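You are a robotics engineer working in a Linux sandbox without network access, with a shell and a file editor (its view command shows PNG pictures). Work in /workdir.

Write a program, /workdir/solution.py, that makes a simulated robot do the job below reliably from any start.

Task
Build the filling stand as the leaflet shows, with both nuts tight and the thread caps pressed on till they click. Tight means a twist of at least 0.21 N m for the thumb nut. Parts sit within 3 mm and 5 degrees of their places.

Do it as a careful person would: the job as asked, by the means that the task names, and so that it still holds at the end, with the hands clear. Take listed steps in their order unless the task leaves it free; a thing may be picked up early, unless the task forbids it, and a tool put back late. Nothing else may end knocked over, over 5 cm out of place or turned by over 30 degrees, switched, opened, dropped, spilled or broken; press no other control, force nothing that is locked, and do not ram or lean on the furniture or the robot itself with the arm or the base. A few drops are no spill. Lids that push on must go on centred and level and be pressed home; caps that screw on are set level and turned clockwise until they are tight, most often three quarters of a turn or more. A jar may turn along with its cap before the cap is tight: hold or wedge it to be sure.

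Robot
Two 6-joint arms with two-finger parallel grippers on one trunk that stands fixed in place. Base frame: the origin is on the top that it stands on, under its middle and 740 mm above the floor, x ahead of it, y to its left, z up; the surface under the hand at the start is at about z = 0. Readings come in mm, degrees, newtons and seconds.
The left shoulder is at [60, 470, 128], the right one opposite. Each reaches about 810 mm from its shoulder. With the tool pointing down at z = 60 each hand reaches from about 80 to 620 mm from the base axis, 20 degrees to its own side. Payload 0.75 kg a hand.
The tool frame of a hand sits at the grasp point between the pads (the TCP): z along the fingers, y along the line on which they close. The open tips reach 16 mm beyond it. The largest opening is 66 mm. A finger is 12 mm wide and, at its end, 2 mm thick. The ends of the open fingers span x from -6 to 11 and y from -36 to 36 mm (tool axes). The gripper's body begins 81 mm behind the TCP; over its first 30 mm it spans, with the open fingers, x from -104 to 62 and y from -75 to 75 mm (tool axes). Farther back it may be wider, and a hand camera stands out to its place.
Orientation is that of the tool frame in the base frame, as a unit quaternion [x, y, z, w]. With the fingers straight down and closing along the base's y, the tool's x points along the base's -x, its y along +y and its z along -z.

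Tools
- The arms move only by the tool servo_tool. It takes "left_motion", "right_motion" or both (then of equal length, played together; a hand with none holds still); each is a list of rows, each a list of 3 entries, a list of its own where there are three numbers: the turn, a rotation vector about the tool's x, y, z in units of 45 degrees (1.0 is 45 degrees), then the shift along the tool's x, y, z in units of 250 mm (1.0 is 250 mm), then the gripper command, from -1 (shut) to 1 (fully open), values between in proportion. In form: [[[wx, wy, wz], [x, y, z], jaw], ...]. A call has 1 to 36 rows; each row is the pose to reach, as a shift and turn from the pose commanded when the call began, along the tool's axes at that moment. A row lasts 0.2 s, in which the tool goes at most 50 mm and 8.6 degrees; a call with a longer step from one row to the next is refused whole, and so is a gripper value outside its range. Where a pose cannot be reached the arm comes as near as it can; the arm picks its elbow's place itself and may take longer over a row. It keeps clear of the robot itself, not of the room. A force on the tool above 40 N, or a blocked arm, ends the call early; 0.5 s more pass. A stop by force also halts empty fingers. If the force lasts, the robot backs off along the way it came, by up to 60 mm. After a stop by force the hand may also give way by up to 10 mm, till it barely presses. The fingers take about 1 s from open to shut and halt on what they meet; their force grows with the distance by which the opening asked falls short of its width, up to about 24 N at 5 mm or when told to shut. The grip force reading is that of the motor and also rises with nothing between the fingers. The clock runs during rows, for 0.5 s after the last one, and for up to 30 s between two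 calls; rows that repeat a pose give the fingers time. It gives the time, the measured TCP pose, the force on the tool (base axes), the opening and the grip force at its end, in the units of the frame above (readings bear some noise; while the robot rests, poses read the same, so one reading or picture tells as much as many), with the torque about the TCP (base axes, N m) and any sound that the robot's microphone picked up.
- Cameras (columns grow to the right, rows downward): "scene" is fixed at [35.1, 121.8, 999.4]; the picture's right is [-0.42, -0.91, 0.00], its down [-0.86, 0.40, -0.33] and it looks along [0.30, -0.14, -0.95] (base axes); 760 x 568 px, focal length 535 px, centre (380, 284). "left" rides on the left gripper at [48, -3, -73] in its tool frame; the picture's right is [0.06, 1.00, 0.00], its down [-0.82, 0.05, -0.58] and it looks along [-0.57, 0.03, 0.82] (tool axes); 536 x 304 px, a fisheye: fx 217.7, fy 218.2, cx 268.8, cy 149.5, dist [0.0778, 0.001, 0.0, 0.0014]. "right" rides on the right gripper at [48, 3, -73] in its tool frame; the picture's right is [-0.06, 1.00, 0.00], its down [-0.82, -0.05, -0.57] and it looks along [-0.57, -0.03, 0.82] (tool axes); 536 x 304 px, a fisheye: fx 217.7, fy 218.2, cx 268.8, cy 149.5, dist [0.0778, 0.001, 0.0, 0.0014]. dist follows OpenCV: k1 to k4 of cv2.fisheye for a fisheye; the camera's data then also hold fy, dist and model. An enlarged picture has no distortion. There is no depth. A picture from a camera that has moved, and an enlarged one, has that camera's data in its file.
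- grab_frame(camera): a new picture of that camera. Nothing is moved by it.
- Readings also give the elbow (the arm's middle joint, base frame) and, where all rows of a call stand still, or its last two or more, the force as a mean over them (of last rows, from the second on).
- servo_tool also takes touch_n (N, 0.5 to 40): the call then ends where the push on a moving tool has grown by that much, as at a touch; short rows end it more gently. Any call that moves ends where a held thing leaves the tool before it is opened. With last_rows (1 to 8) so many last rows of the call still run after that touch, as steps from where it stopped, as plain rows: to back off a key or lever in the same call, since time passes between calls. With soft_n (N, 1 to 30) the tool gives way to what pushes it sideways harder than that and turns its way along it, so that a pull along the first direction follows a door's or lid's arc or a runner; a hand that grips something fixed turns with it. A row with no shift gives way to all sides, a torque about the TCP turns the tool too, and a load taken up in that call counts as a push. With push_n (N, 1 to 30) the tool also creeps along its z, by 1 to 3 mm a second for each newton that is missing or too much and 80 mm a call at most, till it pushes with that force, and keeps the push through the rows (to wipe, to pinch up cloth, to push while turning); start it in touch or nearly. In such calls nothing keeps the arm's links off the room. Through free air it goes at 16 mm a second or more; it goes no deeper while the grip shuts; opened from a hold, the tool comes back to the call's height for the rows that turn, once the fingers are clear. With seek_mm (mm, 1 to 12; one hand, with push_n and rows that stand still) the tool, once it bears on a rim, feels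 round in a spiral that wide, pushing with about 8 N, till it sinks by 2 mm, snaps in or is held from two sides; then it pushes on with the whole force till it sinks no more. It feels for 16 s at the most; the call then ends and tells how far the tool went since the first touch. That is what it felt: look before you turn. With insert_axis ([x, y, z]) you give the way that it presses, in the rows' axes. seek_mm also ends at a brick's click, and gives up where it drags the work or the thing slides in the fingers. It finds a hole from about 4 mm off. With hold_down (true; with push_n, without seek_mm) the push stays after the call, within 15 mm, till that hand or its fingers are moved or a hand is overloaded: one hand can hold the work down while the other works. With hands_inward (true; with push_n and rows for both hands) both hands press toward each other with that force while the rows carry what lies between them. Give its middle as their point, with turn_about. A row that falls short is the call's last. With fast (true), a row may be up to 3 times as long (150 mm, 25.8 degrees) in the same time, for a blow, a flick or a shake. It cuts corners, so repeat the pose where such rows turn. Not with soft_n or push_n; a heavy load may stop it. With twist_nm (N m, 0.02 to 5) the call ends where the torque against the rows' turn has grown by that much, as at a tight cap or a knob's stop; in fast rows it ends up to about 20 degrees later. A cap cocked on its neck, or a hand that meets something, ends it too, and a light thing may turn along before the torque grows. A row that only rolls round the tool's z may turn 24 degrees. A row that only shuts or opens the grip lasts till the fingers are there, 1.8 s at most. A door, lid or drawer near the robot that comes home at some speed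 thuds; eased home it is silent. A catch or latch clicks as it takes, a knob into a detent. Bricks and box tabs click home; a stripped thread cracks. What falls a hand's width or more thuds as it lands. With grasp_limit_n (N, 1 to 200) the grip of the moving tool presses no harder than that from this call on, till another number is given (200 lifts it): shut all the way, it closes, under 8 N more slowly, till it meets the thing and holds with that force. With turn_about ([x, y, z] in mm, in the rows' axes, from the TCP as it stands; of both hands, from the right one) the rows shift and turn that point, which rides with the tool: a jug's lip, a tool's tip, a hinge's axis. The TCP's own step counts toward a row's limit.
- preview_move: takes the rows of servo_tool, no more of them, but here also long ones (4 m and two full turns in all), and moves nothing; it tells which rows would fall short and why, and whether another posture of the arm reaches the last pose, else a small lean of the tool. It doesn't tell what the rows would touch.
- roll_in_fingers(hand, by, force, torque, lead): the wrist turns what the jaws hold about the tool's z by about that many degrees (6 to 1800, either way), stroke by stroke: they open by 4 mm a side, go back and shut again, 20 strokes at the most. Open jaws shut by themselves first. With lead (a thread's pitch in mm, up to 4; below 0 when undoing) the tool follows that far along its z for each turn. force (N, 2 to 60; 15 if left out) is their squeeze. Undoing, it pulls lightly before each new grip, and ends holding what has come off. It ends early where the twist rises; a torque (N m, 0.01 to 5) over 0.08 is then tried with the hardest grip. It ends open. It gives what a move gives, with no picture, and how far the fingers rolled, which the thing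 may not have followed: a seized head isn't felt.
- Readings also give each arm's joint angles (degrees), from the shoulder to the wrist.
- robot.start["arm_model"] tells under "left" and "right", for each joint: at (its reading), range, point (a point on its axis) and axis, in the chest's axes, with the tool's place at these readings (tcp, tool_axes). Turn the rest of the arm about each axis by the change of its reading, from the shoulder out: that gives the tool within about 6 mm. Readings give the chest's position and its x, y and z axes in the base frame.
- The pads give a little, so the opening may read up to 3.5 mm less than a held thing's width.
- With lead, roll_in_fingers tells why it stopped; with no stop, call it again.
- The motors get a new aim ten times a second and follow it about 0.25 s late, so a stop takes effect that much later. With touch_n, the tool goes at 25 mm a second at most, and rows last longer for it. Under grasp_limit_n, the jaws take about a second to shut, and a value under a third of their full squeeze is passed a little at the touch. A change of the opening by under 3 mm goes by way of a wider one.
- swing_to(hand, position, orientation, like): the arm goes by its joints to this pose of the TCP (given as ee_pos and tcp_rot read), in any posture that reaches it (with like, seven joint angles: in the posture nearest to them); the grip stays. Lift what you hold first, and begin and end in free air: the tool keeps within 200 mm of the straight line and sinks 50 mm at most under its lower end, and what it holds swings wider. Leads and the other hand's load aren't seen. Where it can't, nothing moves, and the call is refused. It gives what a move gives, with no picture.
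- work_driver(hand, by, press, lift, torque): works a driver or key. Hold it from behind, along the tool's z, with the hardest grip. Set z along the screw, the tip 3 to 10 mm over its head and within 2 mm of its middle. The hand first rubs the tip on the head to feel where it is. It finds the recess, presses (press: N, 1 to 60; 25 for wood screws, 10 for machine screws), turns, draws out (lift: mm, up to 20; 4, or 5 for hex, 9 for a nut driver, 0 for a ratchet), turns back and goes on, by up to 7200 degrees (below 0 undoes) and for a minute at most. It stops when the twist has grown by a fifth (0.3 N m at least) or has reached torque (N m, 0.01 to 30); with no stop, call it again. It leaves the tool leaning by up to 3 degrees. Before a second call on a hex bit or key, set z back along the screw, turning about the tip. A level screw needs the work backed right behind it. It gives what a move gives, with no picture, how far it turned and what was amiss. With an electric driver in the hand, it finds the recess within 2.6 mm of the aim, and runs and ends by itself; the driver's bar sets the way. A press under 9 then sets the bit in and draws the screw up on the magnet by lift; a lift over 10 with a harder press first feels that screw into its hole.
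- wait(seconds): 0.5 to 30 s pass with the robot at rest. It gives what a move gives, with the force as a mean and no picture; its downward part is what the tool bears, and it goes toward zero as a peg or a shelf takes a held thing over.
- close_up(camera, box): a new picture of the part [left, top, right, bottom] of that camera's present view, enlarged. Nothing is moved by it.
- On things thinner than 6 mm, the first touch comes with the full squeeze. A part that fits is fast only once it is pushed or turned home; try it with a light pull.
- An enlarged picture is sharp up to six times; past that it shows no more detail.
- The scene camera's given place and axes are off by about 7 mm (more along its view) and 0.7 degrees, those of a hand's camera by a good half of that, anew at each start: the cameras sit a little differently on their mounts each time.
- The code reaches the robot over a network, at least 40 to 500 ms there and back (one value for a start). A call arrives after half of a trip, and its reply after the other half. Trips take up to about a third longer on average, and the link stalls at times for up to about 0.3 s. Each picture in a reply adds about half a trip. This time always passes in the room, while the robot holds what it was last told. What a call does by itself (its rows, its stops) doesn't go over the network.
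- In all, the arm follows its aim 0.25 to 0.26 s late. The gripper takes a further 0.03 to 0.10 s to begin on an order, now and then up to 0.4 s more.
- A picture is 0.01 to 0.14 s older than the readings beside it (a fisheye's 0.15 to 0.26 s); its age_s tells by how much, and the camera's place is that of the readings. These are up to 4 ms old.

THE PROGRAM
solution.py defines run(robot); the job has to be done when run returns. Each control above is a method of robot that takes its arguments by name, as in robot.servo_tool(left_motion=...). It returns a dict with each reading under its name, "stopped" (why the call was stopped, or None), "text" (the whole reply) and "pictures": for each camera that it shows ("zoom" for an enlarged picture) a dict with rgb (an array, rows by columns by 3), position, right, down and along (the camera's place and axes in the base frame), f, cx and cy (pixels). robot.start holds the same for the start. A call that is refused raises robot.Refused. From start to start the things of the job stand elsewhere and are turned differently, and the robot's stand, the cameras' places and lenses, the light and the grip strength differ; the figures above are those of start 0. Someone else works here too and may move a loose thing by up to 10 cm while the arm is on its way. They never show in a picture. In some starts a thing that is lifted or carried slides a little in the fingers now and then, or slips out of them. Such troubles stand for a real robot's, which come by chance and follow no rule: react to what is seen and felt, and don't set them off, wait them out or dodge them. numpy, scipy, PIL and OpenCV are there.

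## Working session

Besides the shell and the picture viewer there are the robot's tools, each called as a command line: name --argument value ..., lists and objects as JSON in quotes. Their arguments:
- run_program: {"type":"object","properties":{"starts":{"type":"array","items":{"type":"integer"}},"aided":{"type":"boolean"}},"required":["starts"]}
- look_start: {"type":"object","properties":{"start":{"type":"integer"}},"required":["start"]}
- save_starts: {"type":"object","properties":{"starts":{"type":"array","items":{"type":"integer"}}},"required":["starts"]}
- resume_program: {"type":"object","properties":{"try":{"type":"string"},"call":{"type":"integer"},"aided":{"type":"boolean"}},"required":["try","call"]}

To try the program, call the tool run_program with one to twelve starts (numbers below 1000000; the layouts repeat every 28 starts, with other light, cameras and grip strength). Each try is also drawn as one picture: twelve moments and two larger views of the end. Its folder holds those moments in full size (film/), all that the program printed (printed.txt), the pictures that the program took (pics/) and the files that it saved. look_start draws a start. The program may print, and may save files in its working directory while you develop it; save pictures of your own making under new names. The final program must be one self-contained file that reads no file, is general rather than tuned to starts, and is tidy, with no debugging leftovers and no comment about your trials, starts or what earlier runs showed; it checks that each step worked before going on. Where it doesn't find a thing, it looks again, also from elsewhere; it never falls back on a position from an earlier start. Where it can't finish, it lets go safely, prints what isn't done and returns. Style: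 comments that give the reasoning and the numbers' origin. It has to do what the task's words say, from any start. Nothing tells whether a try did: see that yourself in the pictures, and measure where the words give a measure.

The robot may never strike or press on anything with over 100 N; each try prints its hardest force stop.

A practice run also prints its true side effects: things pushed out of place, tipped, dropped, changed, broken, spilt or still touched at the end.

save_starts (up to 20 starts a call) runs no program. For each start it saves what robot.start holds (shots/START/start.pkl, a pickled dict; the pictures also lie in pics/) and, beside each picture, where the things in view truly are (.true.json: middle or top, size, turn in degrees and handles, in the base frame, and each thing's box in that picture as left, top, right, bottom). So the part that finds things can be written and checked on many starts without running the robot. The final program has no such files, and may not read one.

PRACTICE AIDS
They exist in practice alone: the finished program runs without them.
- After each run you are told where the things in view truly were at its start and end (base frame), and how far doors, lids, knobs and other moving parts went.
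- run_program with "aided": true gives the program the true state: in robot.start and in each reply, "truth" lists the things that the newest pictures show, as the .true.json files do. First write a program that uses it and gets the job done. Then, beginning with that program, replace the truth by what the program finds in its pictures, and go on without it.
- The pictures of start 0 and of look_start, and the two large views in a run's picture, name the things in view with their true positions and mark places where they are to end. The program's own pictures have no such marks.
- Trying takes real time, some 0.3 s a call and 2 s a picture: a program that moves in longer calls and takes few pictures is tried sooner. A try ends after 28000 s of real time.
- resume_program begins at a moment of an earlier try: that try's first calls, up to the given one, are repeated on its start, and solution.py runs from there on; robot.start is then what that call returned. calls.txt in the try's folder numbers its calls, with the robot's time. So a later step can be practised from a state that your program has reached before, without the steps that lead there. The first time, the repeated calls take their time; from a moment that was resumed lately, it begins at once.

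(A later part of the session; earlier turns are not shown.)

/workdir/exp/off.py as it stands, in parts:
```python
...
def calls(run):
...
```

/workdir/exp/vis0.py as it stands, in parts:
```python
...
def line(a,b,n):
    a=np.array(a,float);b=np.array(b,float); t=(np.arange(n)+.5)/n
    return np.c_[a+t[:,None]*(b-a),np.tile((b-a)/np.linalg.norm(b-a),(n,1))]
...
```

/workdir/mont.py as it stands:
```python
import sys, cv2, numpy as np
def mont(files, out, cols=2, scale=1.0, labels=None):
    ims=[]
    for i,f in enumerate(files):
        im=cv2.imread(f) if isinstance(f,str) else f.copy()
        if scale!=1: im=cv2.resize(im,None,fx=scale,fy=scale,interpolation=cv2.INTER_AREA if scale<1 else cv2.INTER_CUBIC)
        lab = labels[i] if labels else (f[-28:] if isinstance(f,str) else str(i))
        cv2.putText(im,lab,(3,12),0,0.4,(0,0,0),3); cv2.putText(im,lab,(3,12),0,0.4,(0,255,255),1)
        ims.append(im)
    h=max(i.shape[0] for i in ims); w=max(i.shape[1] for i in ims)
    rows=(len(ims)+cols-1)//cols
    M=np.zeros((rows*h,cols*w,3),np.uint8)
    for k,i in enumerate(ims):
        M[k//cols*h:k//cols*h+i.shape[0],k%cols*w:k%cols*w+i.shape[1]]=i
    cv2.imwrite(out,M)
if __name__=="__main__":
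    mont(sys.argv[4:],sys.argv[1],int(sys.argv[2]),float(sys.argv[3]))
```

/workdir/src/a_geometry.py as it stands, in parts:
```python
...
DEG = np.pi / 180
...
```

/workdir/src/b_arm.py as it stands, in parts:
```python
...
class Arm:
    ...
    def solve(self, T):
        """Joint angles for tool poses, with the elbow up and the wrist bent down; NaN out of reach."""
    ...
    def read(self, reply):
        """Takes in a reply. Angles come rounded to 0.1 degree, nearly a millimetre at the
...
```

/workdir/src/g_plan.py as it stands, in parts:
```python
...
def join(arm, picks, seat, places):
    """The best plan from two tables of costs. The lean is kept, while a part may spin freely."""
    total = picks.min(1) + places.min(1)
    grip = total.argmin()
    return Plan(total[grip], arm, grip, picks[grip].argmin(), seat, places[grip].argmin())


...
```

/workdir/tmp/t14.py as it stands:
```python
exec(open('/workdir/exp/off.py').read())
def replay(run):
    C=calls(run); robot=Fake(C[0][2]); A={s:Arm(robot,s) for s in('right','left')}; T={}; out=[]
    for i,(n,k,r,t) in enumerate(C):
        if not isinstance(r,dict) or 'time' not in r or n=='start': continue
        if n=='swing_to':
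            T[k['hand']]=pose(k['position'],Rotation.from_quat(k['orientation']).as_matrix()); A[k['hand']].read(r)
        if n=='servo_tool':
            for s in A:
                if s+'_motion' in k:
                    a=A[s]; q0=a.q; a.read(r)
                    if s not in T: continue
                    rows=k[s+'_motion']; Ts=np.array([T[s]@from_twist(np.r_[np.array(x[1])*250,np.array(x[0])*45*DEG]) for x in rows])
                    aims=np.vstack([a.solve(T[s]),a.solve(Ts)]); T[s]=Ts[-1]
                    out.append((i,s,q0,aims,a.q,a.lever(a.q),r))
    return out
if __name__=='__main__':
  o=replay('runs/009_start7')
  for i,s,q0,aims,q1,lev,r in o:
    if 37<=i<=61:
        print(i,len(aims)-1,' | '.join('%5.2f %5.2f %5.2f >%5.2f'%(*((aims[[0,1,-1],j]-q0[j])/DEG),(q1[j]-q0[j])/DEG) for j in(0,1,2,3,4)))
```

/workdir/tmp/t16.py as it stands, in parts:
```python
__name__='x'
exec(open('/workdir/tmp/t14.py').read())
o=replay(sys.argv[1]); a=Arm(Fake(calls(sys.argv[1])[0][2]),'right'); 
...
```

View /workdir/tmp/a.png

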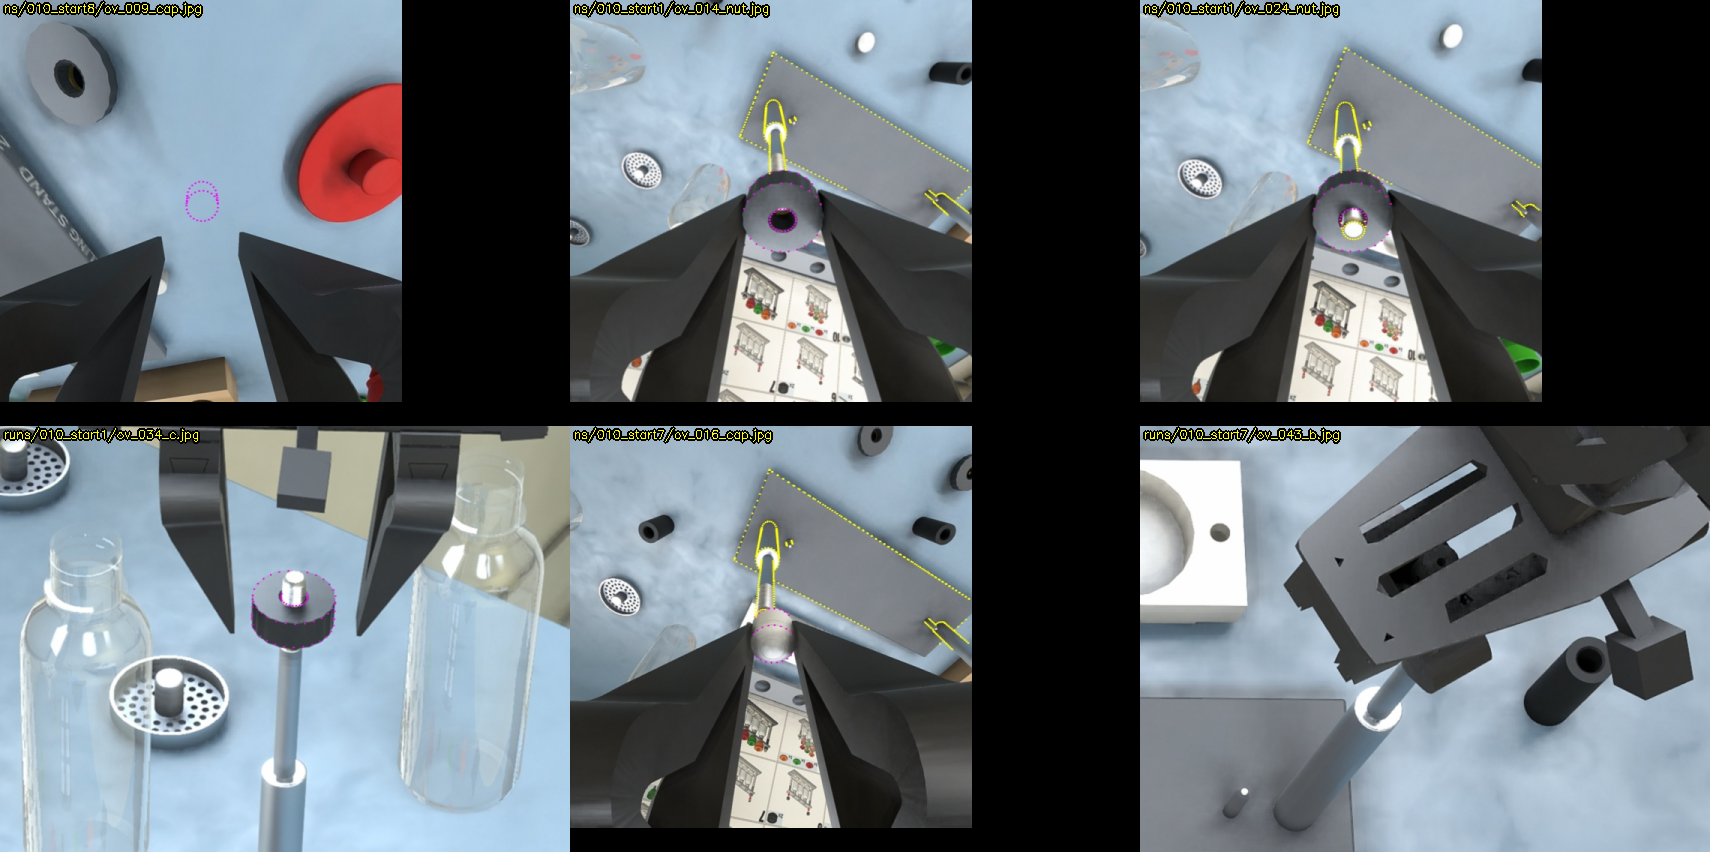

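```bash
cd /workdir; export OMP_NUM_THREADS=1 OPENBLAS_NUM_THREADS=1; cat > tmp/t17.py <<'E'
__name__='x'
exec(open('/workdir/tmp/t14.py').read())
res={j:[] for j in range(6)}
for run in sorted(glob.glob('runs/009*'))+['runs/010_start0','runs/010_start6']+sorted(glob.glob('runs/008*'))[:6]:
  o=replay(run); line=[]
  for j in range(6):
    A=[];b=[]
    for i,s,q0,aims,q1,lev,r in o:
        if s=='right' and len(aims)>=7 and np.isfinite(aims).all():
            d=aims[-3,j]-aims[-6,j]
            if abs(d)>1*DEG and abs(aims[-2,j]-q1[j])<4*DEG:
                A.append([np.sign(d),lev[j],1,np.sign(d)*abs(lev[j]),abs(aims[-4,j]-aims[-5,j])/DEG*np.sign(d)/5]); b.append((aims[-2,j]-q1[j])/DEG)
    A=np.array(A);b=np.array(b)
    if len(b)<6: line.append(' '*26); continue
    res[j].append((A,b)); use=[0,1] if j else [0,2]
    c=np.linalg.solve(A[:,use].T@A[:,use]+1e-3*np.eye(len(use)),A[:,use].T@b)
    line.append('%5.2f %5.2f rms%.2f n%2d'%(*c,np.std(b-A[:,use]@c),len(b)))
  print(run[5:].ljust(12),' | '.join(line))
for j in range(6):
    A=np.vstack([a for a,b in res[j]]); b=np.hstack([b for a,b in res[j]])
    c=np.linalg.solve(A.T@A+1e-4*np.eye(5),A.T@b); print(j,c,'rms %.2f'%np.std(b-A@c),len(b),'lever sd %.3f'%A[:,1].std())
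E
python3 tmp/t17.py
```

```text
009_start0    0.21 -0.11 rms0.16 n 9 |  1.01  1.17 rms0.31 n21 |  0.53  0.42 rms0.24 n41 |                            |  0.23  0.38 rms0.19 n40 |  0.29  0.00 rms0.08 n 7
009_start1    0.20  0.07 rms0.17 n 8 |  0.92  1.16 rms0.30 n23 |  0.56  0.40 rms0.18 n49 |                            |  0.30  1.55 rms0.15 n49 |  0.19 -0.00 rms0.24 n 9
009_start2    0.29 -0.18 rms0.19 n 7 |  0.99  1.29 rms0.33 n22 |  0.48  0.52 rms0.30 n31 |                            |  0.28  0.07 rms0.23 n31 |  0.18  0.00 rms0.23 n 8
009_start7    0.25 -0.01 rms0.16 n 9 |  1.04  1.14 rms0.41 n24 |  0.40  0.34 rms0.23 n47 |                            |  0.20  1.81 rms0.16 n46 |  0.30 -0.00 rms0.18 n 8
010_start0                              |                            |                            |                            |                            |                           
010_start6                              |  1.12  1.23 rms0.45 n10 |  0.85  1.26 rms0.67 n12 |                            |  0.53 -5.52 rms0.70 n13 |                           
008_start0    0.25 -0.05 rms0.28 n11 |  0.66  1.02 rms0.21 n10 |  0.64  0.62 rms0.19 n 7 |                            |  0.22  1.19 rms0.13 n 9 |  0.33 -0.00 rms0.33 n12
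008_start1    0.12 -0.08 rms0.35 n 9 |  0.61  1.02 rms0.29 n10 |  0.41  0.57 rms0.12 n 7 |                            |  0.14  2.54 rms0.15 n 7 |  0.18 -0.00 rms0.10 n10
008_start11   0.03 -0.02 rms0.19 n 9 |  0.68  1.04 rms0.19 n10 |  0.42  0.41 rms0.17 n 7 |                            |  0.19  1.24 rms0.17 n 8 |  0.14 -0.00 rms0.10 n10
008_start12   0.08 -0.16 rms0.26 n 9 |  0.70  1.16 rms0.27 n10 |  0.47  0.41 rms0.14 n 7 |                            |  0.17  0.83 rms0.08 n 8 |  0.33  0.00 rms0.11 n10
008_start15   0.16 -0.06 rms0.32 n 9 |  0.79  1.10 rms0.21 n10 |  0.52  0.45 rms0.12 n 7 |                            |  0.29 -0.56 rms0.13 n 8 |  0.15  0.00 rms0.14 n10
008_start18   0.07 -0.06 rms0.36 n 9 |  0.78  0.98 rms0.23 n10 |  0.69  0.78 rms0.14 n 7 |                            |  0.24  0.84 rms0.11 n 8 |  0.20 -0.00 rms0.14 n10
0 [ 0.04  0.   -0.03  0.    0.25] rms 0.27 89 lever sd 0.000
1 [0.04 1.38 0.18 0.88 0.29] rms 0.24 160 lever sd 0.291
2 [ 0.37  1.12  0.48  0.22 -0.05] rms 0.30 222 lever sd 0.045Traceback (most recent call last):
  File "/workdir/tmp/t17.py", line 20, in <module>
    A=np.vstack([a for a,b in res[j]]); b=np.hstack([b for a,b in res[j]])
    return _nx.concatenate(arrs, 0, dtype=dtype, casting=casting)
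           ~~~~~~~~~~~~~~~^^^^^^^^^^^^^^^^^^^^^^^^^^^^^^^^^^^^^^^
ValueError: need at least one array to concatenate
```

```bash
cd /workdir; export OMP_NUM_THREADS=1 OPENBLAS_NUM_THREADS=1
python3 - <<'E'
exec(open('/workdir/exp/off.py').read())
C=calls('runs/010_start7'); print(C[34][2].keys()); print(C[34][2]['text'][:1500]); print({k:v for k,v in C[34][2].items() if 'heard' in k})
for i,(n,k,r,t) in enumerate(C):
    if n=='swing_to':
        s=k['hand']; p=[c for c in C[:i] if isinstance(c[2],dict) and 'time' in c[2]][-1][2]
        print(i,r['time']-p['time'],np.array(r[s+'_ee_pos'])-p[s+'_ee_pos'])
for run,rng in(('runs/010_start1',range(10,34)),):
  C=calls(run)
  for i in rng:
    r=C[i][2]
    if 'time' in r: print(i,C[i][0],r['right_wrist_torque'],end='; ')
E
```

```text
dict_keys(['stopped', 'text', 'time', 'left_ee_pos', 'left_tcp_rot', 'left_contact_force', 'left_mean force', 'left_wrist_torque', 'left_gripper_width', 'left_finger_force', 'left_joint angles', 'left_elbow', 'right_ee_pos', 'right_tcp_rot', 'right_contact_force', 'right_mean force', 'right_wrist_torque', 'right_gripper_width', 'right_finger_force', 'right_joint angles', 'right_elbow', "right joints allow a turn about the tool's z of", 'chest position', 'chest axes', 'heard', 'truth', 'pictures'])
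time: 60.9
left_ee_pos: [232.2, 526.1, 328.2]
left_tcp_rot: [-0.136, 0.991, 0.001, 0.01]
left_contact_force: [0.0, -0.3, 0.2]
left_mean force: [0.4, -0.07, -0.01]
left_wrist_torque: [0.01, -0.01, 0.02]
left_gripper_width: 66.1
left_finger_force: 0.0
left_joint angles: [-18.1, -30.6, 0.0, 98.8, 0.1, 110.6, -2.5]
left_elbow: [-36.7, 439.0, 417.8]
right_ee_pos: [319.2, -270.8, 231.1]
right_tcp_rot: [-0.288, 0.957, -0.033, 0.031]
right_contact_force: [2.3, 2.9, 10.7]
right_mean force: [2.79, 4.19, 10.56]
right_wrist_torque: [-0.1, 0.39, -0.04]
right_gripper_width: 14.9
right_finger_force: 32.9
right_joint angles: [40.5, -7.3, 0.0, 97.9, -4.9, 87.8, 7.1]
right_elbow: [77.2, -455.0, 434.3]
right joints allow a turn about the tool's z of: [160.0, -180.0]
chest position: [-0.0, -0.0, 127.9]
chest axes: [[1.0, 0.0, 0.0001], [0.0, 1.0, -0.0001], [-0.0001, 0.0001, 1.0]]
heard: snap
{'heard': 'snap'}
2 0.8999999999999999 [0.1 0.  0. ]
5 1.0 [-0.6  0.9  3.2]
41 1.0 [-0.1  0.   0.1]
10 servo_tool [0.1, -0.22, -0.07]; 11 servo_tool [0.04, -0.4, 0.01]; 12 servo_tool [-0.02, 0.28, 0.01]; 13 servo_tool [0.18, -0.25, 0.04]; 15 servo_tool [-0.26, 0.34, -0.01]; 16 servo_tool [-0.19, 0.34, 0.0]; 17 servo_tool [0.16, -0.23, 0.02]; 18 servo_tool [-0.07, 0.14, 0.03]; 19 servo_tool [0.11, -0.21, 0.03]; 20 servo_tool [0.24, -0.22, 0.01]; 22 servo_tool [-0.16, 0.38, 0.0]; 23 servo_tool [-0.37, 0.38, 0.07]; 26 roll_in_fingers [0.17, 0.1, 0.02]; 29 roll_in_fingers [-0.09, 0.11, 0.01]; 32 roll_in_fingers [0.22, -0.33, 0.0]; 
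```

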